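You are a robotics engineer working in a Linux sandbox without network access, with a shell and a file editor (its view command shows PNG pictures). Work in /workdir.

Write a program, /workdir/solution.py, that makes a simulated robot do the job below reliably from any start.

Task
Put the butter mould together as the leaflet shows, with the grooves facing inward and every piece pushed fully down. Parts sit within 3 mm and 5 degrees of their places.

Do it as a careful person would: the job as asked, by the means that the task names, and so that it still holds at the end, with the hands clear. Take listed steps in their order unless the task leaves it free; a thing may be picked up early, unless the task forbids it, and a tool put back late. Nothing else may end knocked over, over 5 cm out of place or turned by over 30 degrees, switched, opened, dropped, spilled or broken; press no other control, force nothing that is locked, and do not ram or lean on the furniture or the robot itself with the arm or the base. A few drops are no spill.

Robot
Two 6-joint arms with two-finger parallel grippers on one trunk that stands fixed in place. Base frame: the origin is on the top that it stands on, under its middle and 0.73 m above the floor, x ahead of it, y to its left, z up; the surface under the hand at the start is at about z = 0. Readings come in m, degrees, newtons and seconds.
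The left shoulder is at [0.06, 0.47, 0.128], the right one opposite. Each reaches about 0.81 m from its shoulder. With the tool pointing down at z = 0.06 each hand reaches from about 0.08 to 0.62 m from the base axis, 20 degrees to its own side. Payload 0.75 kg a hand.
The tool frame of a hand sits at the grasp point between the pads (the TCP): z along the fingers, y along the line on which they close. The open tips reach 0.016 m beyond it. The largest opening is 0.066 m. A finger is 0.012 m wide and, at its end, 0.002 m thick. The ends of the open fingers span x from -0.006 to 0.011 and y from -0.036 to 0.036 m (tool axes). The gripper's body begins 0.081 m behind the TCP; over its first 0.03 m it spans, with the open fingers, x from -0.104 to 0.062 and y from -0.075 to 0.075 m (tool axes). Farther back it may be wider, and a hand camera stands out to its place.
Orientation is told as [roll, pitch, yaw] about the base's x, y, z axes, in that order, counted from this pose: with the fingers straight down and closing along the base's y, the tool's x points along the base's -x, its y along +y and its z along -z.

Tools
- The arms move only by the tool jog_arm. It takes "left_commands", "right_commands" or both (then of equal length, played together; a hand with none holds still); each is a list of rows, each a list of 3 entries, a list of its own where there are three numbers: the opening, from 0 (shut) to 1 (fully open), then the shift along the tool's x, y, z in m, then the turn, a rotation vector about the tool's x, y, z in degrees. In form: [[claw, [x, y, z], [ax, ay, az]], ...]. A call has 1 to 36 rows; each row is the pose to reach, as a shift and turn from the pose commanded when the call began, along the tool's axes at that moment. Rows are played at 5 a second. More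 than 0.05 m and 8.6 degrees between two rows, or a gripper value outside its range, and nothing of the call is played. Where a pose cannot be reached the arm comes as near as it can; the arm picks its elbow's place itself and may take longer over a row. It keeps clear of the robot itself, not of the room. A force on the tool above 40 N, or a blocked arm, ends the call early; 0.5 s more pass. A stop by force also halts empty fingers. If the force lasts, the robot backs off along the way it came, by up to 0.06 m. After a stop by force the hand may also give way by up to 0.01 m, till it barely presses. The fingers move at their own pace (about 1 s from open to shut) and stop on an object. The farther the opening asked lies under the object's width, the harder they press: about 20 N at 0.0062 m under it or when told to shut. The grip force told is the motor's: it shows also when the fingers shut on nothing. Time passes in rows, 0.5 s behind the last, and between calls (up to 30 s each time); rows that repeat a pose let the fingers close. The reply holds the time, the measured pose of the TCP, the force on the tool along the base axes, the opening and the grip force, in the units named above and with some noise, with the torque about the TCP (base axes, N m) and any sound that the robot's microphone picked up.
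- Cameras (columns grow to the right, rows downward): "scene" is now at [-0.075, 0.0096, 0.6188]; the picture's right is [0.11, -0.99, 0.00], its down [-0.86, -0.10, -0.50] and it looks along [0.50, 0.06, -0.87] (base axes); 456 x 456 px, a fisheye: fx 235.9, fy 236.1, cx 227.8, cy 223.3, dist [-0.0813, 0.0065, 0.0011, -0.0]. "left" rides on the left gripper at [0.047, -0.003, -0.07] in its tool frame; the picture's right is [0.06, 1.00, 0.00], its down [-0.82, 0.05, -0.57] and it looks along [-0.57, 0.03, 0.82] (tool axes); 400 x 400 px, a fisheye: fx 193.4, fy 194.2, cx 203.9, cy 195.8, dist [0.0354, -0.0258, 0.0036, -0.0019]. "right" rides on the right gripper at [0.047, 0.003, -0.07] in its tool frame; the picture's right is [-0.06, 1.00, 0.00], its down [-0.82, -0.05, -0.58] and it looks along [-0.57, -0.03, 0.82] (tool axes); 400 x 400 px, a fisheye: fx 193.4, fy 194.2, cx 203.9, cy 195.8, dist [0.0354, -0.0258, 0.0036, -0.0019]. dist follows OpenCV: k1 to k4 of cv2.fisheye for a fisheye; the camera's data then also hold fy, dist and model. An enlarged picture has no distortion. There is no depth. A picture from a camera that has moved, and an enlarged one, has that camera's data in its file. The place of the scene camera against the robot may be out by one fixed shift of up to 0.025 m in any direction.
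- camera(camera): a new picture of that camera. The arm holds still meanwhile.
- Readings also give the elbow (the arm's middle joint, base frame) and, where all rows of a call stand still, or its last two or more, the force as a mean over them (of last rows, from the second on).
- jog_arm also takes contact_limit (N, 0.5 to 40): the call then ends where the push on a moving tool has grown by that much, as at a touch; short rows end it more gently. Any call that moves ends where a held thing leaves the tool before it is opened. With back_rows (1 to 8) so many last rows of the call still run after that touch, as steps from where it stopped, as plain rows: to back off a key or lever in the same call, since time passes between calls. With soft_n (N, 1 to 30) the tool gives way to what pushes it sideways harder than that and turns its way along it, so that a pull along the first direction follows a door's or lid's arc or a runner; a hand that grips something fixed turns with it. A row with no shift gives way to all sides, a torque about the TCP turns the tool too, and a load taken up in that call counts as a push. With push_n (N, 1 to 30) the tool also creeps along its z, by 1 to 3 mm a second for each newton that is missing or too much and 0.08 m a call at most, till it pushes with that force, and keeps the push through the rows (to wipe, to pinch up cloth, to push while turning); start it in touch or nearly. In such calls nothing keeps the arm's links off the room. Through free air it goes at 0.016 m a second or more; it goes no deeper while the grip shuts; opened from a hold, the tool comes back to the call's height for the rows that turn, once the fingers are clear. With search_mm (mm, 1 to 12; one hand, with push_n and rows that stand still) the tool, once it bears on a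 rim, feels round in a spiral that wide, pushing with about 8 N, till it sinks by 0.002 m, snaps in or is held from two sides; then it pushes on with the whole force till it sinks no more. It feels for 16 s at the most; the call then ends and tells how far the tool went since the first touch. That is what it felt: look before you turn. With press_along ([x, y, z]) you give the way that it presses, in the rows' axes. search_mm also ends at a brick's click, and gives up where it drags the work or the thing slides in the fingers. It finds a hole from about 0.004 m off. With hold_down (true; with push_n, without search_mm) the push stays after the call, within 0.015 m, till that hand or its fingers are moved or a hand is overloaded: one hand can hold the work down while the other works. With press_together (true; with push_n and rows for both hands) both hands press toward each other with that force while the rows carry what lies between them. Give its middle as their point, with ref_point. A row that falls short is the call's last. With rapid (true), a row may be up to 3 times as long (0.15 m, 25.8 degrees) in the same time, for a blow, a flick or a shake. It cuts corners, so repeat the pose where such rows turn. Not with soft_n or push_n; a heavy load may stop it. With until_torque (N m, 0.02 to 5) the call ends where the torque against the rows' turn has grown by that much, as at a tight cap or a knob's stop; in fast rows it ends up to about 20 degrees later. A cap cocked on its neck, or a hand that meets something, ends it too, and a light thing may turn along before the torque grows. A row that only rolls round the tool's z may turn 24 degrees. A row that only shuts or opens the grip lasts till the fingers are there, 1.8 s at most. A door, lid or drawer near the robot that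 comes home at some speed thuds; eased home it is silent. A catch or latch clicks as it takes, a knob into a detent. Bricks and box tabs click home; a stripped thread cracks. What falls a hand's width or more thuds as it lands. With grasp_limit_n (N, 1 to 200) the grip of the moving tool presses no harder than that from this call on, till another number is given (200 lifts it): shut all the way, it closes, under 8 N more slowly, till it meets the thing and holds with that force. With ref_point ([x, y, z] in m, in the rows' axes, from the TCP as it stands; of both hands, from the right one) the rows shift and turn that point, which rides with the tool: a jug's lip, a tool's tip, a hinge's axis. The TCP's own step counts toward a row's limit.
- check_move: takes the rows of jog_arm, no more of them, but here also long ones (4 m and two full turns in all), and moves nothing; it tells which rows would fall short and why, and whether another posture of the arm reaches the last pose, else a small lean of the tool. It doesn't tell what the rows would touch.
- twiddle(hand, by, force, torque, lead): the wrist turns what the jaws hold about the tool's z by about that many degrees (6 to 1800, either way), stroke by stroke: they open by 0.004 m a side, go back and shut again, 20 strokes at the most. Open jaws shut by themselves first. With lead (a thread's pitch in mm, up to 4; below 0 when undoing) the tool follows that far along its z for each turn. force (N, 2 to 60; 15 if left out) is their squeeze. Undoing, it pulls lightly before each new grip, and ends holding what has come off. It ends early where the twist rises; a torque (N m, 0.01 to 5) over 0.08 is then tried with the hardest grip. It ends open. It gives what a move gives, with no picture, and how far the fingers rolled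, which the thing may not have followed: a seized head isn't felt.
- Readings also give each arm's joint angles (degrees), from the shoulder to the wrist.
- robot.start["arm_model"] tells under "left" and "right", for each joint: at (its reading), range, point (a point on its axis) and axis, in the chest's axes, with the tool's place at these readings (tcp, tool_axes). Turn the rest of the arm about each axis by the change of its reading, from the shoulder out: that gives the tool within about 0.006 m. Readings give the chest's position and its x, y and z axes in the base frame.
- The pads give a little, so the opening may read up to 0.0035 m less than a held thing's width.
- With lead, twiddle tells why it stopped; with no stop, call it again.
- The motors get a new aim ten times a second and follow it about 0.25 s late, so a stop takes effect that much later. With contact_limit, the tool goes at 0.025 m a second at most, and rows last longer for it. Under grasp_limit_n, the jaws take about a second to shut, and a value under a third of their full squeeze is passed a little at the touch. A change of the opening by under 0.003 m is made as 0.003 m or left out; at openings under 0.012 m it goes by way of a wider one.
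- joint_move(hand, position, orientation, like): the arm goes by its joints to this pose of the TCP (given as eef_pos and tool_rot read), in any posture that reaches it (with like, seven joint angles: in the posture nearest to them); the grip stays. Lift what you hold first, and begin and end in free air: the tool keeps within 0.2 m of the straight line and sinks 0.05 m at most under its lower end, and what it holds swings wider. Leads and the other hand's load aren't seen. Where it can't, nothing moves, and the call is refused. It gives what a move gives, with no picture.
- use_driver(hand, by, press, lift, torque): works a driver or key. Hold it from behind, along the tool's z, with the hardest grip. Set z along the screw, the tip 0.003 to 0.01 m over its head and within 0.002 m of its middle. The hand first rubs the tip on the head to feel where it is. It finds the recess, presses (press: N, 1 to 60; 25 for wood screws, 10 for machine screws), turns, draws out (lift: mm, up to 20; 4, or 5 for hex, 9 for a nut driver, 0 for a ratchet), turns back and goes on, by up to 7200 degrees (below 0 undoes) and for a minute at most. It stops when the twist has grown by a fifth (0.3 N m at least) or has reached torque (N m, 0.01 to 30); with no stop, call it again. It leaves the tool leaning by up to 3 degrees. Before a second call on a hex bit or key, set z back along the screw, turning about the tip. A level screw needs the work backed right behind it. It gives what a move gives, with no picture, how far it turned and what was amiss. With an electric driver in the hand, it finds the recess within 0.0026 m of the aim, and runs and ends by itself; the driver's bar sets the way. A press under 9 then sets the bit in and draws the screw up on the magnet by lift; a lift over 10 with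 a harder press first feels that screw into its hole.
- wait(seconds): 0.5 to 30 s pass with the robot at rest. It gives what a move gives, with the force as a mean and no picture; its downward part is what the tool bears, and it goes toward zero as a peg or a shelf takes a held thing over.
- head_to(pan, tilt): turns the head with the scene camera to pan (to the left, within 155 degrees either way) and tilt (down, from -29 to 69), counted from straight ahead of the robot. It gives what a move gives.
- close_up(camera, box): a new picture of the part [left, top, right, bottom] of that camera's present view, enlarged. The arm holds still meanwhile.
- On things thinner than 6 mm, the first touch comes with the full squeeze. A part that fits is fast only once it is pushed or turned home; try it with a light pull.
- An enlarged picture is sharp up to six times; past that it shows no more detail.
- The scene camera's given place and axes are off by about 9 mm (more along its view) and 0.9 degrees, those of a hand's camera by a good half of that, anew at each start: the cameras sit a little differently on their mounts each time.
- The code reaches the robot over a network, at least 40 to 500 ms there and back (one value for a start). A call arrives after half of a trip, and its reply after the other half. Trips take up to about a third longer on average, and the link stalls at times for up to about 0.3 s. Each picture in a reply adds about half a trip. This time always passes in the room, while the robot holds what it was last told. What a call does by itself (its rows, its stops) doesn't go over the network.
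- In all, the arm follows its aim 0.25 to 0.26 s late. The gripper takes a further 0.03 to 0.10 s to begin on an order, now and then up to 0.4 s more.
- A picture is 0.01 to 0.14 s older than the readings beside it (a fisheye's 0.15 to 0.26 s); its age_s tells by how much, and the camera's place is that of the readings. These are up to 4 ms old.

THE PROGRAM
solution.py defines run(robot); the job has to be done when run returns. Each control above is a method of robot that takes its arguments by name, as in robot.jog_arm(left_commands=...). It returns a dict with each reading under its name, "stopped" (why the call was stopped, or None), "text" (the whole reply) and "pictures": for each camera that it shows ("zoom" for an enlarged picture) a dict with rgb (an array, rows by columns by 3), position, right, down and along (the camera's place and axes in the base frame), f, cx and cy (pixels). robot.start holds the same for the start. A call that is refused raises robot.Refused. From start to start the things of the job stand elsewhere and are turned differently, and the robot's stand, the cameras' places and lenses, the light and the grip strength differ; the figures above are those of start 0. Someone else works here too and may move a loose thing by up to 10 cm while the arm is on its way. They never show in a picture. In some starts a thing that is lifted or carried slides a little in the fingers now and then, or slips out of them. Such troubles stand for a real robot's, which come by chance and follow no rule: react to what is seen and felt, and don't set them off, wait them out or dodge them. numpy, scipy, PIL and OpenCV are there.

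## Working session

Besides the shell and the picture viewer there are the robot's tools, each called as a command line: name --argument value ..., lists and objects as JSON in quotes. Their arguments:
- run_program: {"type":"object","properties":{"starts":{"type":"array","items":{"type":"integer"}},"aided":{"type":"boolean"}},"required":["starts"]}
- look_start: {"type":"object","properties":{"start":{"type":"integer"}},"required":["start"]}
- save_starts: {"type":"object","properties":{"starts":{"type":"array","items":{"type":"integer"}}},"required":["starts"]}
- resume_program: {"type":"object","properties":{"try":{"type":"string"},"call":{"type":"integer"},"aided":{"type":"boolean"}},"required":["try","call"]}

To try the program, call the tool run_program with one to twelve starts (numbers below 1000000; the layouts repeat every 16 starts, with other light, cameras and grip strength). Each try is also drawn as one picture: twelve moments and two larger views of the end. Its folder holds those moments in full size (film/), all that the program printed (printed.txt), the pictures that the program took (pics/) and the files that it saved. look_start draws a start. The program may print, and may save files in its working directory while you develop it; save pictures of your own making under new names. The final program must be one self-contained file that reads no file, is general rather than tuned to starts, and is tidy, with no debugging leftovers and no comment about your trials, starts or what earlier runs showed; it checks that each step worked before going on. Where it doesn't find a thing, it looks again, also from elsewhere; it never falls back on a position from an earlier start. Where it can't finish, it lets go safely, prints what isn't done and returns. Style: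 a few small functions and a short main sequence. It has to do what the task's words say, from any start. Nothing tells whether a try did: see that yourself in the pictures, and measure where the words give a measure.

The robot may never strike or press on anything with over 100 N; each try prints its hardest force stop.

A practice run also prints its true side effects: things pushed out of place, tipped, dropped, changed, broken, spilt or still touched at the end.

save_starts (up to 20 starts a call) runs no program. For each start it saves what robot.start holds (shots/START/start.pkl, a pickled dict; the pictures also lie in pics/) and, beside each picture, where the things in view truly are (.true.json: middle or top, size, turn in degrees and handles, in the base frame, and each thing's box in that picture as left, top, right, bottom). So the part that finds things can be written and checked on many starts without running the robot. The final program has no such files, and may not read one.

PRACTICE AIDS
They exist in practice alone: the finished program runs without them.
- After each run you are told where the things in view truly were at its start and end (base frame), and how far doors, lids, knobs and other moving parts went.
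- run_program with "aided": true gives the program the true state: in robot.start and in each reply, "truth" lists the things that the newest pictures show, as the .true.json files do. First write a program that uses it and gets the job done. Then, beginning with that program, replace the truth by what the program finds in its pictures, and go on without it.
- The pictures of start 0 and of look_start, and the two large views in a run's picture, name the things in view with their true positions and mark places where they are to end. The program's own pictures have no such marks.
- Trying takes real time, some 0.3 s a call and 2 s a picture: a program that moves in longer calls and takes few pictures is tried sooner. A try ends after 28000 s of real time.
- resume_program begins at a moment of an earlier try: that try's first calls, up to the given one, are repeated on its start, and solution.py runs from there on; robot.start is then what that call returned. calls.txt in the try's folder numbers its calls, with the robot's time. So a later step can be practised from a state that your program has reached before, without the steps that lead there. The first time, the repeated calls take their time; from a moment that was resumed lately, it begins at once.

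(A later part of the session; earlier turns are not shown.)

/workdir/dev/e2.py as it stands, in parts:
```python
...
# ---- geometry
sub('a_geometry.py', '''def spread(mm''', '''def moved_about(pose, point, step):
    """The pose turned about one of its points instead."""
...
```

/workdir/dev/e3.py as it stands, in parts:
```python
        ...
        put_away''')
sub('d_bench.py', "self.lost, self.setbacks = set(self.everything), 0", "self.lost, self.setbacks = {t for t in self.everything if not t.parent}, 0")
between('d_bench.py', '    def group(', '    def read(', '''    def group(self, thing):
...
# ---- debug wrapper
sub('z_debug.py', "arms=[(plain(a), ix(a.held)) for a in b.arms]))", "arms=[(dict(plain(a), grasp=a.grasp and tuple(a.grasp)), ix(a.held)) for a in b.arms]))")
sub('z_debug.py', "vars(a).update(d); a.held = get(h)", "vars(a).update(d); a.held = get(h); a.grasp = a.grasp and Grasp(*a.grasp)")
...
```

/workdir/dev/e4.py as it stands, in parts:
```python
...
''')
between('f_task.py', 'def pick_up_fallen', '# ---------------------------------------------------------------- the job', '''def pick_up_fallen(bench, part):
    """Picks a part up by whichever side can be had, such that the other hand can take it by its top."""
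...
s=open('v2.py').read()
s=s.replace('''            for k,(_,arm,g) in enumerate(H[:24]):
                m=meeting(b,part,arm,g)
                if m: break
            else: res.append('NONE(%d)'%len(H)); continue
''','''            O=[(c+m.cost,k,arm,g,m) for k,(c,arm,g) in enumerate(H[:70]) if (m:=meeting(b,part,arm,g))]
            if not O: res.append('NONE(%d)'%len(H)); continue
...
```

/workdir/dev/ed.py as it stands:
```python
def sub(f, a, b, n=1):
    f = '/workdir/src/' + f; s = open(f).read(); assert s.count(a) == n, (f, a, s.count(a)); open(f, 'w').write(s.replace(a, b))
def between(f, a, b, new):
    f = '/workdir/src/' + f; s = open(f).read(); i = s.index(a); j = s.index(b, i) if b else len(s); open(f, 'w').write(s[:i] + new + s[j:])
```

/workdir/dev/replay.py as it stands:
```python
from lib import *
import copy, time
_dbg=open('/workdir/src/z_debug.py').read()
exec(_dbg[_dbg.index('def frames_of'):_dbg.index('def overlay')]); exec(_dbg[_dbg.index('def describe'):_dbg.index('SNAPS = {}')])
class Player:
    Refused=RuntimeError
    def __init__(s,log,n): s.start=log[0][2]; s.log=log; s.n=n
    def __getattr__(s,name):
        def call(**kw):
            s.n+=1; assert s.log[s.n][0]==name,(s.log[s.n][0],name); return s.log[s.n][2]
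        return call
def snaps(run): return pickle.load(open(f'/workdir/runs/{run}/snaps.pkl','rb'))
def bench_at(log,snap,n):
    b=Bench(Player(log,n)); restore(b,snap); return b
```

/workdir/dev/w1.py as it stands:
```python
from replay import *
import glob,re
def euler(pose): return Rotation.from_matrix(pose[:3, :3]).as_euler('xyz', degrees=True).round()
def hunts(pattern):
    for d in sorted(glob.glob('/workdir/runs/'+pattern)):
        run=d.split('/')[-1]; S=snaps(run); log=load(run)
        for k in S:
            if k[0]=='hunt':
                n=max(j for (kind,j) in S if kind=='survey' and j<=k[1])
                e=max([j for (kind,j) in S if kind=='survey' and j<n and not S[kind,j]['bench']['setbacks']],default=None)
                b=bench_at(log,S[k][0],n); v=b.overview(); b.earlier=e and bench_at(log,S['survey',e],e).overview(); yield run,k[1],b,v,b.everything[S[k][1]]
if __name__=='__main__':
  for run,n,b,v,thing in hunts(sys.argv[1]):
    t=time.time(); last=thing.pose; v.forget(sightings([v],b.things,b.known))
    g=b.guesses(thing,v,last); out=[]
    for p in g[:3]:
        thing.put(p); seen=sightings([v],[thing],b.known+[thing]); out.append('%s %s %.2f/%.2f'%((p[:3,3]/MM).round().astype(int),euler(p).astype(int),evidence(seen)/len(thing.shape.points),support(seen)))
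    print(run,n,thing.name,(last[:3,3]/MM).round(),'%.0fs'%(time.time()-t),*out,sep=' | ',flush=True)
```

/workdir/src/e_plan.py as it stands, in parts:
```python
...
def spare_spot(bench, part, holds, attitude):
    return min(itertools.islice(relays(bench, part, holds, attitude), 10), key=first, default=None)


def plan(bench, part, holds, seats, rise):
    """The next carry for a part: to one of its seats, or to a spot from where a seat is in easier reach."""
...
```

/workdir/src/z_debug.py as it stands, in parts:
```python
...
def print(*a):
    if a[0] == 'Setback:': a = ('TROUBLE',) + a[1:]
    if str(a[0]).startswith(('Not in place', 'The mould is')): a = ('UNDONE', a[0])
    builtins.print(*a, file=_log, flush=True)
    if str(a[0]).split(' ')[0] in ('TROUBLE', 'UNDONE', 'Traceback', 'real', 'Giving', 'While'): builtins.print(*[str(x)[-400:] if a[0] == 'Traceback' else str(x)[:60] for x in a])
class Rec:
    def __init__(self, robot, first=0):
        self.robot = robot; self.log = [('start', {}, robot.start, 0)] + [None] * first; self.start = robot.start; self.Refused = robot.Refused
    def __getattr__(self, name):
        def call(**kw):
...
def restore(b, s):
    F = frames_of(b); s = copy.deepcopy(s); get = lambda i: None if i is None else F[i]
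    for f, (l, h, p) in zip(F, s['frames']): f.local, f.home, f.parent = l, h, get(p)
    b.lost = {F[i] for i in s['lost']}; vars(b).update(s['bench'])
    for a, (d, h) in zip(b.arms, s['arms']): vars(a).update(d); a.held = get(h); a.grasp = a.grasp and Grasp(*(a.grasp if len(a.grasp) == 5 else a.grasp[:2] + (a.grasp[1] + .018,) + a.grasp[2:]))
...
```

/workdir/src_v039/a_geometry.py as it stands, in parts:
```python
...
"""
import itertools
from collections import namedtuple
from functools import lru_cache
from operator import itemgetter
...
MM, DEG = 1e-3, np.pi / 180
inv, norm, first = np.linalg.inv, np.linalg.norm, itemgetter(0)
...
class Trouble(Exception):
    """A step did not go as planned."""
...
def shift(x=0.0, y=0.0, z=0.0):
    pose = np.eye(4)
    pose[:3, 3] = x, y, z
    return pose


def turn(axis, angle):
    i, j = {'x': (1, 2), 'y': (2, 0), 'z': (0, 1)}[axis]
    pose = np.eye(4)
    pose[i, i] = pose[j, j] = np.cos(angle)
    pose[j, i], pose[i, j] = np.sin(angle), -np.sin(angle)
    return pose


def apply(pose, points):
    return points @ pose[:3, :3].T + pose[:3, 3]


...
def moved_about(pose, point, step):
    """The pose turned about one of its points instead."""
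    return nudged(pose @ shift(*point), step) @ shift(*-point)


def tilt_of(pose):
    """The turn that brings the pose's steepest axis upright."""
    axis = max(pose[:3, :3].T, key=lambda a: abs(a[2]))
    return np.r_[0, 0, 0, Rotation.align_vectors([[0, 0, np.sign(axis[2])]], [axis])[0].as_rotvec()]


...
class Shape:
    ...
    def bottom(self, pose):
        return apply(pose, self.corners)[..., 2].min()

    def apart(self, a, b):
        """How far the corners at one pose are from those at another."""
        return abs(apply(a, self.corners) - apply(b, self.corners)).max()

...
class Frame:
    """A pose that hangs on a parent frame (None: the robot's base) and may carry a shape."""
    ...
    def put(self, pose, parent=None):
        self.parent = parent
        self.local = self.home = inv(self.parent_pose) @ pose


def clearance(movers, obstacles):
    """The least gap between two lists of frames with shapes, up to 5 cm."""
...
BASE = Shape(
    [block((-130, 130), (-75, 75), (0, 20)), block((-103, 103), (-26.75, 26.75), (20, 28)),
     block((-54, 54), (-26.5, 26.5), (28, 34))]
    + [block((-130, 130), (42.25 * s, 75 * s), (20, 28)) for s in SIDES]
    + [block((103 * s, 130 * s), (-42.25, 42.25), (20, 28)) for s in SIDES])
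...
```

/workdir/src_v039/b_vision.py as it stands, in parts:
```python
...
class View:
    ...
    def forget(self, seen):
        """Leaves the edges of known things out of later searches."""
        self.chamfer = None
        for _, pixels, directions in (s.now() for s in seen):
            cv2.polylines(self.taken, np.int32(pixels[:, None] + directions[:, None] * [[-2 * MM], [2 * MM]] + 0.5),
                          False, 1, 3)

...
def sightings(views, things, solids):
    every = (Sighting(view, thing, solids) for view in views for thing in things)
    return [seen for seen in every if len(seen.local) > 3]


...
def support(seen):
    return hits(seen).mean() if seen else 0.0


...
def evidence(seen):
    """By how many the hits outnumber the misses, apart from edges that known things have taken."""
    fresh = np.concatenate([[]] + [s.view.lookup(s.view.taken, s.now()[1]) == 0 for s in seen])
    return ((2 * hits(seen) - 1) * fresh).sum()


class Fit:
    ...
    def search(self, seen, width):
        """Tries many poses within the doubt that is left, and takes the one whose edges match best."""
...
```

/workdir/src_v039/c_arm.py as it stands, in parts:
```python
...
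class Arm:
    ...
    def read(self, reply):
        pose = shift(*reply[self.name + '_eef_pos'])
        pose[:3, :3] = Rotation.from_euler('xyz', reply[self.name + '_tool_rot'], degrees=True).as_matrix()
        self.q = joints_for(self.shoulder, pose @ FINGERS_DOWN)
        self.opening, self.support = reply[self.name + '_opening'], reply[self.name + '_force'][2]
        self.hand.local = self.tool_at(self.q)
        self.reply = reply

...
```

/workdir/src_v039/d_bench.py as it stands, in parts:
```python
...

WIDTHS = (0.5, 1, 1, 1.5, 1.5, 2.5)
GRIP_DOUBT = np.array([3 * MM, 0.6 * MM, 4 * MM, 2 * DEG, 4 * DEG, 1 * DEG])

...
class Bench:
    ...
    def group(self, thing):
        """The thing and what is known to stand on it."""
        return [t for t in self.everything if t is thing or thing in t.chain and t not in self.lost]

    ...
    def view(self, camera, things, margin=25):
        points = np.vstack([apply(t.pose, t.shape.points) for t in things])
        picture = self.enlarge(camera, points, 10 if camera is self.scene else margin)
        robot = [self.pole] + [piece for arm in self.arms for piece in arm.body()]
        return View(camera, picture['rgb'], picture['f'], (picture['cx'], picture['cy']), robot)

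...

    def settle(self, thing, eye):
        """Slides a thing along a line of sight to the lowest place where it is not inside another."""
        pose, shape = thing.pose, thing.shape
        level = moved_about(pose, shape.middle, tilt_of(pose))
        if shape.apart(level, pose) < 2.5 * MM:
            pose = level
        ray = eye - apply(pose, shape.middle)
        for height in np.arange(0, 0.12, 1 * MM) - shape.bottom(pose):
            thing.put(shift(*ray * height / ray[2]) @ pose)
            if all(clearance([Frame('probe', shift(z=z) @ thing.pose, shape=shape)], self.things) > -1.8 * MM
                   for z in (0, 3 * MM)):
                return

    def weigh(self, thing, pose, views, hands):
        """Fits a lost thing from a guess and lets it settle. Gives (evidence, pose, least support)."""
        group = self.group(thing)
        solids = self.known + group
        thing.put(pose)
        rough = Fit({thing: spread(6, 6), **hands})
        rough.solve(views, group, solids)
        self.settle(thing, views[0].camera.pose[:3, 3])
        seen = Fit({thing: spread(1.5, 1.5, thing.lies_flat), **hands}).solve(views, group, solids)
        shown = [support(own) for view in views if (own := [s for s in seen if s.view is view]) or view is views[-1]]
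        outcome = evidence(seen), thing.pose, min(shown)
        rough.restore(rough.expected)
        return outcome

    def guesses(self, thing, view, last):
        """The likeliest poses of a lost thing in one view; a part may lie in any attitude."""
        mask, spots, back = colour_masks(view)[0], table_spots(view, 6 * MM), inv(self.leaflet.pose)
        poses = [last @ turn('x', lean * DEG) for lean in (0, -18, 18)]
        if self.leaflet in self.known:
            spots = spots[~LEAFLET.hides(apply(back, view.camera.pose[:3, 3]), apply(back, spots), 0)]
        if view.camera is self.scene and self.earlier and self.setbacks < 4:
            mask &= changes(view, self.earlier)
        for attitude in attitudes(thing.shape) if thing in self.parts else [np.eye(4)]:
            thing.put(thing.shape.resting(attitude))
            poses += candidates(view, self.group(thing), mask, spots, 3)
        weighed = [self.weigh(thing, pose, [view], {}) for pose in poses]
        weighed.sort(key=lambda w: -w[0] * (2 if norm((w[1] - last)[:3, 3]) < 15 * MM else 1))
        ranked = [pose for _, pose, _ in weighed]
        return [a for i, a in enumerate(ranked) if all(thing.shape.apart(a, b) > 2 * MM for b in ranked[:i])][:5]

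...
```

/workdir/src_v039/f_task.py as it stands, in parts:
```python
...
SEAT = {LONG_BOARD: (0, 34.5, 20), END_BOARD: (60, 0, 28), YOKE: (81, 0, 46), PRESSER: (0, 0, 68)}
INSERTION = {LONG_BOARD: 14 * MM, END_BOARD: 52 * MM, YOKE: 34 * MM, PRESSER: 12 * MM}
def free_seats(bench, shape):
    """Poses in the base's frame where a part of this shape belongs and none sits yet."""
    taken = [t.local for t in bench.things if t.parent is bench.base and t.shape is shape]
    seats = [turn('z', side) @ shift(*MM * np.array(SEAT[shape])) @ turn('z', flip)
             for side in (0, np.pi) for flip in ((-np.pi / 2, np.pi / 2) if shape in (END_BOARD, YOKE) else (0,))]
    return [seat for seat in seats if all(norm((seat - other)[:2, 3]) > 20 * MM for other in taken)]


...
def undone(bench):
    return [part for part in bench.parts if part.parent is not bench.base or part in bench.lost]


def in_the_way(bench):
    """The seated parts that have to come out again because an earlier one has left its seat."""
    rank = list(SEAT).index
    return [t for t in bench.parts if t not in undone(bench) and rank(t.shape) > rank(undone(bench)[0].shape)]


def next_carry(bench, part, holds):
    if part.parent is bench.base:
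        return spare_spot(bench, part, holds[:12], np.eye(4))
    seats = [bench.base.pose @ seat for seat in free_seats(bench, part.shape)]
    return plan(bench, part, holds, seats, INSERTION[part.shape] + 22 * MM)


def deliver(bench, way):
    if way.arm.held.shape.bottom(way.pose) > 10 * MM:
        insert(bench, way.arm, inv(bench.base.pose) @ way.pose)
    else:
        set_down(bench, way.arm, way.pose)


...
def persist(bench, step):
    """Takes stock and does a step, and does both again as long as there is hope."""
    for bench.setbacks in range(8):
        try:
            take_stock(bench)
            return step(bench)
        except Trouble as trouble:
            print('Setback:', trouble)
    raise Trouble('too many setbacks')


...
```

```bash
cd /workdir/dev && python - <<'E'
from ed import *
between('d_bench.py',"    def settle(self, thing, eye):","    def weigh(",
'''    def perches(self, shape, pose, eye):
        """The poses along a line of sight at which a shape rests on the table or on other things, lowest first."""
        ray, blocked = eye - apply(pose, shape.middle), True
        for height in np.arange(0, 0.12, 1 * MM) - shape.bottom(pose):
            place = shift(*ray * height / ray[2]) @ pose
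            borne, blocked = blocked, any(
                clearance([Frame('probe', shift(z=z) @ place, shape=shape)], self.things) < -1.8 * MM for z in (0, 3 * MM))
            if borne and not blocked:
                yield place

    def settle(self, thing, eye):
        """Slides a thing along a line of sight to where it can rest."""
        pose, shape = thing.pose, thing.shape
        level = moved_about(pose, shape.middle, tilt_of(pose))
        for place in self.perches(shape, level if shape.apart(level, pose) < 2.5 * MM else pose, eye):
            thing.put(place)
            if shape.bottom(place) > shape.bottom(pose) - 25 * MM:
                return

''')
sub('d_bench.py',"""        weighed = [self.weigh(thing, pose, [view], {}) for pose in poses]
""","""        weighed = sorted((self.weigh(thing, pose, [view], {}) for pose in poses), key=first)
        weighed += [self.weigh(thing, place, [view], {}) for _, pose, _ in weighed[-5:] if thing in self.parts
                    for place in list(self.perches(thing.shape, pose, eye))[1:]]
""")
sub('d_bench.py',"""        poses = [last @ turn('x', lean * DEG) for lean in (0, -18, 18)]
""","""        poses, eye = [last @ turn('x', lean * DEG) for lean in (0, -18, 18)], view.camera.pose[:3, 3]
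""")
sub('d_bench.py',"apply(back, view.camera.pose[:3, 3]), apply(back, spots)","apply(back, eye), apply(back, spots)")
E
cat > z3.py <<'E'
from w1 import *
for i,(run,n,b,v,thing) in enumerate(hunts(sys.argv[1])):
    if i>=int(sys.argv[2]): break
    t=time.time(); last=thing.pose; v.forget(sightings([v],b.things,b.known))
    g=b.guesses(thing,v,last); out=[]
    for p in g[:5]:
        thing.put(p); seen=sightings([v],[thing],b.known+[thing]); out.append('%s %s %.2f/%.2f'%((apply(p,thing.shape.middle)/MM).round().astype(int),euler(p).astype(int),evidence(seen)/len(thing.shape.points),support(seen)))
    print(run,n,thing.name,(last[:3,3]/MM).round(),'%.0fs'%(time.time()-t),*out,sep=' | ',flush=True)
E
OMP_NUM_THREADS=1 python z3.py 039_start23 3
```

```text
039_start23 | 237 | end board | [450. 209.   1.] | 16s | [437 181 105] [   1    0 -128] 0.49/0.94 | [430 178 111] [-36  77  22] 0.44/0.90 | [432 179 110] [-37  77  22] 0.44/0.90 | [518 213  31] [   6    8 -122] 0.37/0.85 | [534 217  35] [147  23  38] 0.34/0.79
039_start23 | 257 | end board | [450. 209.   1.] | 16s | [437 181 105] [-1  0 52] 0.49/0.94 | [518 213  31] [-6 -8 58] 0.37/0.85 | [542 227  34] [148  25  36] 0.19/0.69 | [544 228  34] [147  20  40] 0.31/0.78 | [543 229  34] [-31  19  40] 0.30/0.76
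039_start23 | 277 | end board | [450. 209.   1.] | 20s | [437 181 105] [   0    0 -129] 0.50/0.95 | [518 213  30] [   5    8 -122] 0.35/0.82 | [543 229  34] [-31  20  40] 0.32/0.76 | [537 222  36] [-55  52   4] 0.25/0.80 | [540 225  35] [148  25  36] 0.31/0.75
```

```bash
cd /workdir/dev && cat > z4.py <<'E'
from w1 import *
for run,n,b,v,thing in hunts(sys.argv[1]):
    if b.setbacks>2: continue
    lines=open(f'/workdir/runs/{run}/debug.txt').read().split(f'HUNT {n} ')[1].split('stock')[0].split('\n')
    old=[l for l in lines if l.startswith('IDENT') and 'True' in l]
    if not old: continue
    t=time.time(); last=thing.pose; v.forget(sightings([v],b.things,b.known))
    g=b.guesses(thing,v,last); out=[]
    for p in g[:2]:
        thing.put(p); seen=sightings([v],[thing],b.known+[thing]); out.append('%s %s %.2f'%((p[:3,3]/MM).round().astype(int),euler(p).astype(int),evidence(seen)/len(thing.shape.points)))
    print(run,n,thing.name,'%.0fs'%(time.time()-t),*out,'OLD',old[0][14:58],sep=' | ',flush=True)
E
(OMP_NUM_THREADS=1 timeout 560 python z4.py '039_start1[689]' > z4a.txt 2>&1 &  OMP_NUM_THREADS=1 timeout 560 python z4.py '039_start2[012]' > z4b.txt 2>&1; wait); cat z4a.txt z4b.txt
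```

```text
039_start18 | 72 | long board | 20s | [ 80 251  22] [ -89    0 -109] 0.31 | [ 80 251  21] [ -86    0 -109] 0.25 | OLD | [ 80. 252.  22.] [ -89.    0. -109.] bottom 
039_start18 | 108 | long board | 22s | [ 60 192  22] [ -89    0 -109] 0.39 | [117 172  23] [-91   0  71] 0.28 | OLD |  [ 60. 192.  22.] [ -89.    0. -109.] bottom
039_start18 | 539 | end board | 15s | [171 125  56] [-179    0 -110] 0.25 | [171 125  56] [179   0  70] 0.25 | OLD |  [171. 125.   5.] [-1.  0. 69.] bottom 5.5 s
039_start18 | 717 | yoke | 14s | [  21 -244   13] [88  3 34] 0.57 | [  20 -244   14] [ -90    1 -145] 0.62 | OLD |  [  22. -246.    9.] [ -90.    0. -145.] bot
039_start18 | 896 | presser | 14s | [ 226 -375   -1] [   0    0 -179] 0.42 | [ 226 -375   -1] [0 0 1] 0.42 | OLD |  [ 226. -375.   -1.] [-0.  0.  1.] bottom -0
039_start19 | 310 | end board | 31s | [331  37  32] [   1    0 -107] 0.48 | [329  37  86] [179  -1  73] 0.55 | OLD |  [331.  37.  33.] [-1.  0. 73.] bottom 32.9 
039_start20 | 155 | long board | 18s | [144 243   5] [   0    0 -128] 0.26 | [144 243   5] [ 0  0 52] 0.19 | OLD |  [144. 242.   5.] [   0.    0. -128.] bottom
039_start20 | 195 | long board | 19s | [142 239  13] [   1   -1 -128] 0.31 | [141 239  15] [ 0  1 52] 0.18 | OLD |  [145. 245.   5.] [  -0.    0. -128.] bottom
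039_start20 | 488 | yoke | 14s | [ 446 -194   10] [-90   1  94] 0.58 | [ 447 -194    9] [ 90   0 -86] 0.57 | OLD |  [ 447. -194.    9.] [ 90.  -0. -86.] bottom
039_start20 | 696 | presser | 14s | [ 458 -362    2] [  -2   -1 -113] 0.21 | [ 459 -363    1] [ 0  1 67] 0.41 | OLD |  [ 460. -363.   -1.] [   0.   -0. -112.] bot
039_start21 | 76 | long board | 8s | [189 256   5] [  1   1 -96] 0.46 | [189 256   5] [-1 -1 84] 0.30 | OLD | [189. 255.   5.] [  1.   0. -96.] bottom 4.2
039_start21 | 572 | presser | 17s | [ 349 -200   -1] [  0   0 126] 0.29 | [ 349 -200   -1] [  0   0 -54] 0.29 | OLD |  [ 349. -200.   -1.] [  0.  -0. 126.] bottom
039_start22 | 208 | end board | 13s | [364 314   5] [   1    0 -117] 0.40 | [364 313   5] [-1  0 63] 0.40 | OLD |  [364. 313.   5.] [   1.    0. -117.] bottom
039_start22 | 325 | end board | 16s | [303 170  19] [-104    4  172] 0.62 | [303 170  18] [104  -4  -8] 0.62 | OLD |  [298. 120.   5.] [ 79.   3. 172.] bottom -1
039_start22 | 608 | presser | 15s | [ 405 -147    2] [ -3  -1 108] 0.36 | [ 405 -147    2] [  3   1 -72] 0.36 | OLD |  [ 408. -148.   -1.] [ -0.   0. -73.] bottom
```

```bash
cd /workdir && grep -v "arrive\|  pick\|guesses" runs/039_start17/debug.txt | cut -c1-175 | awk '/DROPPED/{c++} c>=1' | grep -v "^    look\|^    survey\|  down" | sed -n 1,120p
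```

```text
TROUBLE DROPPED on purpose at [269. 344. 153.]
stock 64
HUNT 75 long board
IDENT 81 True [276. 340.   5.] [  0.  -0. -63.] bottom 5.3 scene l 420/0.95 | left l 243/0.99 merit 0.74
PLAN long board left 0.13 tilt 0 [0.23 0.07 0.02]
  closed 0.0132 33.0 [-0.04  0.74 -0.7  -0.05 -0.06 -0.21]
  lifted 0.9851485148514851 [-0.15 -2.69  0.43  2.91 -0.11 -0.  ]
  hover [ 0.64 -2.53 17.4  -3.05 -0.37 -0.2 ] goal [ 0.  0.  0.  0.  0. -0.]
  hover [-0.6   0.04 -1.06 -0.42 -0.04  0.11] goal [ 0. -0.  0.  0.  0.  0.]
  seat [-0.57 -0.09 -0.64 -0.96  0.27  0.03]
  released [-0.75 -0.46  0.1  -0.2   0.14  0.2 ]
stock 139
PLAN long board left 0.16 tilt 0 [0.29 0.07 0.02]
  closed 0.0132 32.9 [-0.83  0.18  0.54 -0.03  0.05 -0.97]
  [stopped] 167 stopped in row 5 (left hand): the held thing left the tool; the commanded pose is now the measured one
TROUBLE left arm stopped: stopped in row 5 (left hand): the held thing left the tool; the commanded pose is now the measured one
stock 167
HUNT 177 long board
IDENT 183 True [328. 368.   5.] [  0.  -0. -64.] bottom 5.2 scene l 419/0.94 | left l 245/0.98 merit 0.60
PLAN long board left 0.16 tilt 0 [0.29 0.07 0.02]
  closed 0.0132 33.1 [ 0.48 -0.42 -1.21  0.39  0.5  -0.19]
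  lifted 0.9851851851851852 [-0.42 -0.04  0.86 -0.   -0.6   0.23]
  hover [ 0.8   0.4  12.05  2.    0.64  0.31] goal [ 0. -0.  0.  0. -0. -0.]
  seat [ 0.34  0.55  0.08  0.13  0.14 -0.19]
  released [ 0.34  0.82  0.01  0.81  0.08 -0.02]
stock 231
PLAN end board left 0.11 tilt 0 [0.26 0.13 0.03]
  closed 0.0089 32.6 [-0.12  0.39 -1.15 -0.11 -0.38  0.23]
  lifted 0.911504424778761 [ 1.32 -0.99 -0.08  1.28 -0.51  0.2 ]
TROUBLE DROPPED on purpose at [358. 466.  94.]
stock 265
HUNT 275 end board
IDENT 281 True [358. 449.   5.] [  1.  -0. -63.] bottom 5.6 scene e 171/0.92 | left e 167/0.97 merit 1.12
PLAN end board left 0.11 tilt 0 [0.26 0.13 0.03]
  closed 0.0089 33.1 [ 0.45 -1.04  0.7  -1.01  0.27 -0.17]
  lifted 0.9636363636363636 [-1.16 -0.69  0.02  1.06 -1.08  0.43]
  hover [ 1.29 -3.82 20.54 -0.57 -2.05  0.54] goal [-0.32 -0.49 -0.    0.    0.   -0.02]
  hover [-0.53  0.04 -0.6  -0.78 -0.35 -0.35] goal [-0.96 -0.49 -0.    0.   -0.    0.1 ]
  seat [-0.09 -1.    0.17 -0.75 -0.24 -0.27]
  released [-0.51  0.15  0.16  0.72 -0.58 -0.27]
stock 337
PLAN end board left 0.29 tilt 0 [0.26 0.01 0.03]
  closed 0.0089 32.6 [ 1.44 -0.15 -0.08 -0.25  0.2  -0.81]
  lifted 0.896551724137931 [-2.36 -1.16  3.17  1.28 -9.11  0.16]
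  hover [ 3.1  -1.11 21.3   0.08 -9.43  0.27] goal [-0.52 -0.47 -0.    0.    0.   -0.04]
  hover [-0.07  0.26 -3.61 -0.69  0.08 -0.13] goal [ 0.09 -0.49  0.    0.   -0.   -0.17]
  seat [ 11.5    0.65  11.04   1.99 -21.07   0.03]
  hover [ 10.67  -0.71  -0.74   1.06 -21.76   0.28] goal [ 0.09 -0.61 -0.   -0.    0.   -0.29]
  hover [-0.36 -0.74 -2.01 -0.59  0.7   0.2 ] goal [ 0.32  0.23  0.   -0.   -0.   -0.3 ]
  seat [-0.53  0.9   0.49  0.09 -0.95 -0.43]
  released [-0.25 -0.06  0.3  -0.37 -0.47 -0.3 ]
stock 450
HUNT 462 long board
IDENT 467 True [291.  71.  23.] [-20.   0. -88.] bottom 21.1 scene l 313/0.87 | left l 261/0.88 merit 0.49
PLAN end board left 0.14 tilt 0 [ 0.19  0.29 -0.  ]
  closed 0.0089 32.9 [ 0.56 -0.02 -0.92 -0.07 -1.08  0.15]
  lifted 0.8405797101449275 [ 5.54 -2.11 -3.12  2.22  5.41 -0.79]
TROUBLE DROPPED on purpose at [260.   9. 149.]
stock 495
HUNT 505 end board
IDENT 510 False [284.  47.  36.] [ 41.  -2. -90.] bottom 32.2 scene e 111/0.70 | right e 134/0.52 merit 0.24
IDENT 510 False [224.  25.  88.] [-38.  16.  79.] bottom 76.8 scene e 190/0.44 | right e 165/0.75 merit 0.35
IDENT 517 False [275.  55.  35.] [-32.  -3.  93.] bottom 31.4 scene e 106/0.74 | left e 110/0.25 merit -0.02
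IDENT 517 True [263.  10.  32.] [-1.  1.  3.] bottom 32.0 scene e 127/0.97 | left e 126/0.98 merit 0.40
PLAN end board left 0.08 tilt 0 [ 0.11  0.29 -0.  ]
  closed 0.0089 33.0 [ 1.52  0.92 -2.   -0.09  0.35  0.21]
  lifted 0.936 [ 1.33 -0.94  0.04  1.25  2.26 -0.21]
  lifted 1.0 [-0.15 -0.85  7.37  1.1   1.71  0.14]
stock 552
PLAN long board left 0.47 tilt 0 [0.3  0.07 0.02]
  closed 0.0132 32.9 [-6.26 -1.46  0.59 -1.15 -0.33 -0.33]
  lifted 0.9329896907216495 [ 2.99 -4.24 -0.1   4.64  0.32 -0.15]
TROUBLE the long board is not where it was expected
stock 592
HUNT 607 long board
IDENT 612 True [226.  69.  26.] [-17.   0.  91.] bottom 23.3 scene l 207/0.94 | right l 212/0.95 merit 0.40
  lifted 0.9945945945945946 [12.67 -3.4  -2.9   3.57 12.6  -0.03]
PLAN long board left 0.43 tilt 13 [0.3  0.07 0.02]
  hover [ 12.05   1.33  23.93  -0.92 -16.29   0.67] goal [ 0.  0.  0. -0.  0. -0.]
TROUBLE something is in the way of the left hand
stock 630
  lifted 0.9247311827956989 [24.29 -0.53 -7.64  0.78 32.86  0.01]
PLAN long board left 1.24 tilt 33 [0.15 0.21 0.  ]
TROUBLE DROPPED on purpose at [349. 524. 244.]
stock 655
HUNT 663 long board
IDENT 669 True [278. 496.   3.] [   4.    2. -180.] bottom -1.1 scene l 342/0.94 | left l 435/0.86 merit 0.89
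PLAN long board left 0.31 tilt 0 [0.22 0.07 0.02]
  closed 0.0132 33.4 [ 1.47 -0.12 -0.94  0.24  0.58 -0.1 ]
  lifted 0.8994974874371859 [-2.35 -3.54  0.84  3.74 -0.47  0.08]
  hover [ 1.64 -2.43 11.66 -1.56 -0.11 -0.12] goal [ 0.  0.  0. -0.  0. -0.]
  seat [-0.18  0.82  0.36  0.68  0.09  0.24]
  released [-0.43 -0.01  0.37  0.6   0.21  0.35]
stock 719
PLAN long board left 0.16 tilt 0 [0.29 0.07 0.02]
  closed 0.0132 33.1 [ 1.58  1.01 -0.97  0.19 -0.05 -0.19]
  lifted 0.984375 [-1.28 -2.69  0.92  3.02 -0.01 -0.02]
  hover [ 14.57   1.09  16.5   -1.57 -19.81   0.86] goal [-0.  0.  0.  0.  0.  0.]
  hover [ 3.58 -1.71 -1.94 -0.69 -3.67  0.59] goal [ 0.  0.  0. -0. -0. -0.]
TROUBLE left arm refused to move: it found no way there; nothing moved
stock 777
  lifted 0.9647887323943662 [12.84 -0.12  6.27  0.32 22.61  0.3 ]
PLAN long board left 1.69 tilt 23 [0.29 0.07 0.02]
  hover [-1.77  1.63 13.19 -0.56  0.78  0.47] goal [ 0.  0.  0.  0. -0.  0.]
  seat [ 4.01  1.24  8.87  0.28 -5.46  0.8 ]
  hover [ 5.7   1.77  8.34  0.09 -5.44  0.92] goal [-0.5  -0.31  0.   -0.    0.    0.  ]
  hover [ 1.02 -2.19 -2.31 -1.31 -1.23 -0.49] goal [-0.5  -0.31  0.   -0.   -0.    0.  ]
  seat [ 4.26 -0.07  8.59  1.01 -5.65  0.73]
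  hover [ 6.    1.62  7.33  1.61 -5.41  0.19] goal [-1.   -0.29  0.    0.   -0.    0.  ]
  hover [ 2.89  0.32 -4.86  1.4  -3.79 -0.58] goal [-1.   -0.29  0.    0.   -0.    0.  ]
  seat [ 2.76  0.24  9.97  0.17 -5.46  0.09]
  hover [ 6.17  0.8  13.42  0.32 -6.34  0.16] goal [-1.   -0.35  0.    0.    0.   -0.  ]
TROUBLE left arm refused to move: it found no way there; nothing moved
stock 902
  lifted 0.9523809523809523 [31.44  0.1   3.72  0.06 42.44  0.09]
PLAN long board left 2.04 tilt 42 [0.11 0.2  0.  ]
  lifted 1.0 [35.51 -0.12  8.27  0.34 43.17  0.36]
stock 935
PLAN long board left 0.15 tilt 0 [0.29 0.07 0.02]
  closed 0.0132 32.8 [ 0.42  0.32 -1.17 -0.29  0.33  0.23]
```

```bash
cd /workdir/dev && cat > z5.py <<'E'
import glob,re,numpy as np
vec=lambda l: np.array([float(x) for x in re.search(r'\[([^\]]*)\]',l).group(1).split()])
for d in sorted(glob.glob('/workdir/runs/02[7-9]*')+glob.glob('/workdir/runs/03*')):
    try: L=open(d+'/debug.txt').read().split('\n')
    except: continue
    out=[]; name=''; firsth=True
    for l in L:
        if l.startswith('PLAN'): name=l[5:9]; firsth=True
        if l.startswith('  lifted') and abs(vec(l)[4])>4: out.append('%s lift %.0f'%(name,vec(l)[4]))
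        if l.startswith('  hover'):
            v=vec(l)
            if firsth and abs(v[3:5]).max()>5: out.append('%s hover %.0f/%.0f'%(name,v[3],v[4]))
            firsth=False
        if l.startswith('  seat') and vec(l)[2]>2.5: out.append('%s FAIL %.0f'%(name,vec(l)[2]))
        if 'refused' in l and l.startswith('TROUBLE'): out.append('REFUSED')
    print(d.split('/')[-1],'slip' if any('left the tool' in l for l in L) else '', '; '.join(out)[:260])
E
python z5.py | awk 'NF>1'
```

```text
027_start26  end  lift -9; end  hover -2/-8; yoke lift 7; yoke hover 1/-5
027_start27  yoke FAIL 7
027_start28 slip 
028_start30  long FAIL 3
028_start35 slip yoke hover 6/-3
028_start36  long FAIL 7; long FAIL 4; long FAIL 5; long FAIL 4; long FAIL 4
028_start37  long FAIL 8; end  FAIL 51; yoke FAIL 7; yoke FAIL 6
028_start38  yoke FAIL 5
028_start39 slip long FAIL 3; end  FAIL 4; yoke FAIL 16; yoke lift -26; yoke hover 1/8; yoke lift -50; yoke lift -52; yoke FAIL 13; yoke FAIL 15; yoke FAIL 16; yoke lift -69; yoke lift -69; yoke lift -68; yoke lift -65; yoke lift -73; yoke lift -68; yoke lift -64
028_start40  long FAIL 4; yoke FAIL 7
028_start41  long FAIL 4; long FAIL 3
029_start39 slip REFUSED; pres lift 6
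030_start43 slip long FAIL 4; long FAIL 4; long FAIL 5; yoke FAIL 7; yoke FAIL 8
030_start44  end  lift 4; yoke FAIL 6; yoke FAIL 7; yoke FAIL 7; yoke FAIL 7
030_start45  long FAIL 5
030_start46  long FAIL 4
030_start47 slip long lift 10; yoke lift 5
030_start48  end  FAIL 52
030_start49  yoke lift 4
031_start51 slip long FAIL 5
031_start52  long FAIL 4; end  FAIL 51
031_start53 slip REFUSED; REFUSED; REFUSED; REFUSED; REFUSED; REFUSED; REFUSED
031_start54  end  FAIL 52
031_start55  REFUSED
031_start56 slip 
031_start57  yoke lift 6; yoke hover -0/-6
035_start58  long FAIL 4; long FAIL 4; yoke hover 6/0
035_start60 slip end  lift -8; end  hover 0/-9; yoke FAIL 7
035_start62 slip long FAIL 4; end  lift 5; end  FAIL 52; end  FAIL 45
035_start63  long FAIL 4; long FAIL 4; yoke lift 4
035_start64  yoke lift 6; yoke hover 1/6
035_start66  long FAIL 5
035_start67  long FAIL 3
035_start68  long hover -7/0; long FAIL 4; long FAIL 5; long FAIL 5; end  FAIL 4; end  FAIL 5; end  FAIL 4; yoke FAIL 6
035_start69  yoke FAIL 7
036_start66  long FAIL 5; long FAIL 5
037_start71  long FAIL 6; end  FAIL 52; end  FAIL 52; end  FAIL 51; end  FAIL 52
037_start74 slip long FAIL 4; REFUSED; yoke lift -7
037_start75  long FAIL 4; yoke lift 5; yoke hover 2/-5; yoke FAIL 7
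037_start76  long FAIL 4; long FAIL 4; long FAIL 4; long FAIL 7; yoke FAIL 7
037_start77  yoke FAIL 7
039_start16  yoke FAIL 8
039_start17 slip end  lift -9; end  hover 0/-9; end  FAIL 11; end  lift 5; long lift 13; long hover -1/-16; long lift 33; long hover -2/-20; REFUSED; long lift 23; long FAIL 9; long FAIL 9; long FAIL 10; REFUSED; long lift 42; long lift 43; long FAIL 10; long FAIL 10; long FAI
039_start18  long FAIL 4; long FAIL 4
039_start19  long FAIL 4; long FAIL 4; end  lift -8; yoke FAIL 7
039_start20 slip long lift 9; long FAIL 4; end  FAIL 52; end  FAIL 51
039_start21  yoke FAIL 7
039_start22 slip end  FAIL 51
039_start23  long FAIL 3; end  lift 9
```

```bash
cd /workdir/dev && cat calls.py; OMP_NUM_THREADS=1 python calls.py 039_start17 left 745 830 | cut -c1-220 | grep -v close_up
```

```text
import sys; sys.path.insert(0,'/workdir/dev')
from tl import *
np.set_printoptions(precision=1,suppress=True,linewidth=200)
log=load(sys.argv[1]); h=sys.argv[2]
for i in range(int(sys.argv[3]),int(sys.argv[4])+1):
    n,kw,r,t=log[i]
    if n in('close_up','camera'): continue
    if 'refused' in r: print(i,n,'REFUSED',np.round(kw.get('position',0),3),np.round(kw.get('like',0))); continue
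    rows=kw.get(h+'_commands'); x=(len(rows),round(rows[-1][0],2),np.array(rows[-1][1])*1000) if rows else ''
    print(i,n[:5],*x,np.array(r[h+'_eef_pos'])*1000,'F',np.array(r[h+'_force']),'q',np.delete(r[h+'_joint angles'],2),'o%.1f'%(r[h+'_opening']*1000),(r['stopped'] or '')[:70])
745 joint [282.7 499.1  55.4] F [ 0.5 -0.2  1.2] q [-12.  -16.9 143.5   6.7  49.8 -14.2] o13.2 
746 jog_a 5 0.0 [ -6.4  -1.9 -43.3] [282.4 499.6  95.2] F [ 0.2  0.6 -5.6] q [-12.  -22.  138.7   5.7  59.8 -13. ] o13.2 
748 joint [348.5 424.4 129.2] F [-6.4  2.2 -2.5] q [  5.7 -11.  121.7   5.2  66.6  27.9] o13.2 
749 joint [382.2 313.7 155.3] F [-5.9  2.2 -2.9] q [ 23.4   0.1 104.1   4.6  73.9  69. ] o13.2 
750 joint [365.  184.7 172.3] F [-6.2  5.9 -3. ] q [ 41.3  10.7  87.    3.8  80.6 110.4] o13.2 
751 joint [292.7  61.9 178.1] F [-5.   8.6 -4.4] q [ 58.9  21.8  69.6   3.4  87.7 151. ] o13.2 
752 joint [296.8  62.1 113.4] F [ 1.1 -1.5  5.7] q [ 58.6  23.3  79.7   3.2  75.3 150.8] o13.8 
753 joint [296.3  61.6 112.6] F [ 0.9 -1.8  5.4] q [ 58.6  23.3  79.8   3.2  75.1 150.8] o13.5 
754 joint [296.2  61.6 112.3] F [ 0.7 -2.3  4.4] q [ 58.7  23.3  79.9   3.2  75.1 150.8] o13.5 
755 joint [296.1  61.6 112.1] F [ 1.2 -2.4  4.2] q [ 58.7  23.3  79.9   3.2  75.1 150.8] o13.5 
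756 wait [296.1  61.6 112. ] F [ 0.9 -2.6  4.9] q [ 58.7  23.3  79.9   3.2  75.1 150.8] o13.5 
760 joint [300.2  63.8 105.2] F [-5.5 10.  -2. ] q [ 62.4  36.6  60.5  -7.1  98.4 155.1] o13.5 
761 joint [294.7  57.8  93. ] F [1.1 0.4 4.8] q [ 63.2  37.8  60.8  -6.7  97.1 156.2] o13.5 
762 joint [295.8  61.2  98.1] F [-2.2  4.1 -4.2] q [ 63.   37.7  60.1  -7.2  98.7 155.4] o13.5 
763 joint [294.9  58.6  88.6] F [ 4.  -4.5  4. ] q [ 63.1  37.8  61.6  -6.9  96.2 155.8] o13.5 
764 joint [294.6  60.   98.8] F [-1.1  1.9 -4.1] q [ 63.2  37.7  60.   -7.1  98.7 155.3] o13.5 
765 joint [291.2  54.9  92.7] F [ 2.  -2.   2.8] q [ 63.7  37.8  60.8  -6.7  96.8 155.9] o13.5 
766 joint [295.9  60.8  97.9] F [ 0.  -1.8 -3.7] q [ 63.1  37.7  60.1  -7.3  98.5 155.5] o13.5 
767 joint [291.9  56.1  91.8] F [ 2.9 -3.6  1.9] q [ 63.6  37.8  61.1  -6.8  96.7 155.7] o13.5 
768 joint [295.9  61.3  97.6] F [-0.2 -0.9 -4.9] q [ 63.1  37.7  60.3  -7.4  98.5 155.8] o13.5 
769 joint [291.6  55.8  92.6] F [ 1.5 -3.9  0.3] q [ 63.6  37.7  61.   -6.8  96.8 156. ] o13.5 
770 joint [296.6  61.2  98.9] F [-0.3 -0.1 -5.6] q [ 63.   37.6  60.1  -7.2  98.6 155.5] o13.5 
771 joint [292.5  55.4  93.5] F [ 1.8 -4.1  0.8] q [ 63.5  37.7  60.7  -6.7  96.9 155.7] o13.5 
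772 wait [291.9  55.9  92.1] F [ 2.6 -3.6  0.8] q [ 63.5  37.7  61.   -6.7  96.7 156. ] o13.5 
776 joint [298.2  61.  110.9] F [-5.4 11.  -2.4] q [ 63.6  38.8  56.1  -9.2 102.9 155.5] o13.5 
777 joint_move REFUSED [0.3 0.1 0.1] [ 65.  39.   0.  57.  -9. 101. 156.]
778 wait [298.5  60.9 111.3] F [-4.9 10.  -3.2] q [ 63.6  39.1  55.6  -9.2 103.3 155.4] o13.5 
779 joint [298.9  59.7 111. ] F [ 4.1 -5.5  0.4] q [ 63.6  39.1  55.6  -9.3 103.1 155.4] o13.5 
780 jog_a 5 0.0 [-11.7  -2.1 -36.9] [299.2  59.4 152.1] F [-6.5 11.2 -3.3] q [ 63.6  38.9  48.1  -9.7 110.5 154.4] o13.5 
781 joint [299.3  59.4 153.1] F [-5.7 12.8 -4. ] q [ 63.6  39.   47.8  -9.7 110.7 154.4] o13.5 
782 joint [299.3  59.2 153.2] F [-6.  10.5 -3.9] q [ 63.6  39.   47.7  -9.7 110.8 154.4] o13.5 
783 joint [299.4  59.1 153.1] F [-4.2  9.4 -3.8] q [ 63.6  39.   47.7  -9.7 110.8 154.4] o13.5 
784 joint [286.8  79.1 204.7] F [  6.1 -11.9   1.7] q [ 63.6  33.5  47.5  -9.6 116.5 154.4] o13.5 
785 joint [361.9 191.7 238.1] F [ 8.6 -8.2  2.8] q [ 45.9  19.2  63.1  -7.  109.8 114.7] o13.5 
786 joint [382.9 312.1 255.5] F [ 8.  -3.8  3. ] q [ 28.7   5.1  78.8  -4.8 103.3  74.1] o13.5 
787 joint [358.4 420.  256. ] F [ 6.3 -1.9  1.5] q [10.8 -8.9 94.8 -1.9 96.6 34.3] o13.5 
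788 joint [304.5 497.1 240.5] F [ 5.  -0.2  1.7] q [ -6.5 -23.4 110.9   0.3  89.4  -5.9] o13.5 
796 joint [367.6 417.  256. ] F [-5.5  1.8 -5. ] q [11.3 -7.1 92.8 -2.3 96.9 33.3] o13.5 
797 joint [399.1 302.  250.3] F [-7.1  4.7 -5.7] q [ 28.8   9.   74.7  -4.7 103.7  73.5] o13.5 
798 joint [374.6 170.6 224.3] F [-7.6  7.8 -6.6] q [ 46.9  25.3  56.3  -7.7 111.4 113.3] o13.5 
799 joint [293.1  54.7 181.3] F [-6.8 12.7 -5.1] q [ 64.3  41.4  38.2  -9.8 118.6 152.7] o13.5 
800 joint [293.7  56.7 104.4] F [ 5.  -9.9 -1.3] q [ 64.3  40.6  54.4  -9.2 104.2 155.9] o13.5 
801 joint [293.6  57.1 104.9] F [ 2.7 -5.3 -2.3] q [ 64.3  40.6  54.4  -9.2 104.3 155.9] o13.5 
802 joint [293.4  56.8 105.6] F [ 2.5 -5.9 -1.9] q [ 64.2  40.6  54.4  -9.2 104.3 155.9] o13.5 
803 joint [293.4  56.9 105.8] F [ 2.  -4.9 -2.7] q [ 64.2  40.5  54.4  -9.2 104.3 155.9] o13.5 
804 wait [293.5  56.9 106.1] F [ 1.2 -4.1 -2.2] q [ 64.2  40.5  54.4  -9.2 104.3 155.9] o13.5 
808 joint [298.9  60.2 100.9] F [  6.5 -12.7  -0.8] q [ 63.7  40.3  55.6  -9.6 103.  155.7] o13.5 
809 joint [295.1  57.2  93. ] F [ 3.7 -3.5  3.3] q [ 64.2  40.4  56.9  -9.3 101.2 156.5] o13.5 
810 joint [294.4  60.7  97. ] F [-1.1 -1.2 -5.1] q [ 64.2  40.3  56.6  -9.6 102.7 155.8] o13.5 
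811 joint [294.3  57.6  90.8] F [ 4.9 -6.1  4.2] q [ 64.4  40.3  57.6  -9.6 100.7 156.2] o13.5 
812 joint [292.7  59.9  97.9] F [ 0.1 -1.5 -5.6] q [ 64.4  39.9  57.   -9.6 102.3 155.9] o13.5 
813 joint [289.9  54.6  94.6] F [ 2.7 -2.8  1.1] q [ 64.7  39.9  57.3  -8.9 100.9 156.4] o13.5 
814 joint [294.4  60.8  97.8] F [ 0.6 -1.7 -5.4] q [ 64.1  39.8  57.1  -9.5 102.2 156. ] o13.5 
815 joint [289.6  55.4  92.9] F [ 2.2 -3.9  1.2] q [ 64.8  39.9  57.7  -9.  100.6 156.4] o13.5 
816 joint [294.5  61.   98.6] F [-0.1 -1.1 -4.2] q [ 64.2  39.8  57.   -9.6 102.3 156.1] o13.5 
817 joint [290.5  55.4  93.4] F [ 2.9 -3.8  0.8] q [ 64.7  39.9  57.7  -9.1 100.6 156.3] o13.5 
818 joint [294.8  60.8  99.3] F [ 1.  -2.  -4.5] q [ 64.1  39.8  56.9  -9.7 102.4 156.1] o13.5 
819 joint [290.7  55.8  92.6] F [ 2.3 -4.1  1.3] q [ 64.7  39.8  57.9  -9.1 100.5 156.3] o13.5 
820 jog_a 4 0.0 [ 2.9 -1.7 11.7] [291.2  56.3  85.5] F [ 0.5 -1.7  5.1] q [ 64.6  40.1  58.8  -9.2  99.3 156.7] o13.5 
821 jog_a 4 0.0 [ 3.7  0.3 10.8] [291.8  56.4  85.1] F [ 2.  -5.  18.5] q [ 64.6  39.5  59.7  -9.4  98.3 157. ] o13.5 
822 wait [292.4  56.4  84.9] F [ 1.5 -4.3 17.8] q [ 64.6  39.5  59.8  -9.5  98.1 157.1] o13.5 
826 joint [292.7  56.5  85.2] F [ 1.1 -1.7 -0.5] q [ 64.6  39.5  59.8  -9.5  98.1 157.1] o13.5 
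827 jog_a 3 0.0 [ -5.9  -1.9 -21.3] [292.8  55.7 100.8] F [-0.4  0.9 -4.6] q [ 64.6  39.4  57.1  -9.5 101.2 156.9] o13.5 
828 wait [292.8  55.5 101.3] F [-0.9  1.6 -4.1] q [ 64.6  39.3  57.   -9.5 101.2 156.8] o13.5 
```

```bash
cd /workdir/dev && python - <<'E'
from ed import *
between('f_task.py',"def in_the_way(bench):","def deliver(",
'''def in_the_way(bench):
    """The parts on the base that have to come off again because an earlier one has left its seat."""
    rank, back = list(SEAT).index, inv(bench.base.pose)
    return [t for t in bench.parts if t in bench.things and rank(t.shape) > rank(undone(bench)[0].shape)
            and (abs(apply(back @ t.pose, t.shape.middle)) < BASE.high)[:2].all()]


def next_carry(bench, part, holds):
    if part in in_the_way(bench):
        return spare_spot(bench, part, holds[:12], np.eye(4))
    seats = [bench.base.pose @ seat for seat in free_seats(bench, part.shape)]
    return plan(bench, part, holds, seats, INSERTION[part.shape] + 22 * MM)


''')
sub('f_task.py','''    for bench.setbacks in range(8):
        try:
''','''    for bench.setbacks in range(8):
        if time.process_time() > bench.deadline:
            raise Trouble('out of time')
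        try:
''')
sub('a_geometry.py','import itertools\n','import itertools\nimport time\n')
sub('d_bench.py',"""        self.robot = robot
        self.arms""","""        self.robot, self.deadline = robot, time.process_time() + PATIENCE
        self.arms""")
sub('d_bench.py',"WIDTHS = (0.5, 1, 1, 1.5, 1.5, 2.5)\n","PATIENCE = 1800  # seconds of computing before the job is given up\nWIDTHS = (0.5, 1, 1, 1.5, 1.5, 2.5)\n")
sub('z_debug.py',"vars(b).update(s['bench'])","vars(b).update({k: v for k, v in s['bench'].items() if k != 'deadline'})")
E
./build.sh && cat smoke.py | head -40; OMP_NUM_THREADS=1 timeout 500 python smoke.py 027_start26 40 2>&1 | tail -8
```

```text
1814 ../solution.py
"""runs solution.py against a logged try as far as the calls agree"""
import sys,os,pickle,runpy
os.makedirs('/tmp/smoke',exist_ok=True); os.chdir('/tmp/smoke')
log=pickle.load(open(f'/workdir/runs/{sys.argv[1]}/log.pkl','rb'))
class Done(BaseException): pass
class Player:
    Refused=KeyError
    start=log[0][2]; n=0
    def __getattr__(s,name):
        def call(**kw):
            for k in range(s.n+1,min(len(log),s.n+12,int(sys.argv[2]))):
                if log[k][0]==name and log[k][1].get('camera')==kw.get('camera'): s.n=k; return log[k][2]
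            raise Done(s.n)
        return call
try: runpy.run_path('/workdir/solution.py')['run'](Player())
except Done as d: print('replayed to',d)
real 4 s, cpu 4 s, calls 16 MB 279
replayed to 39
```

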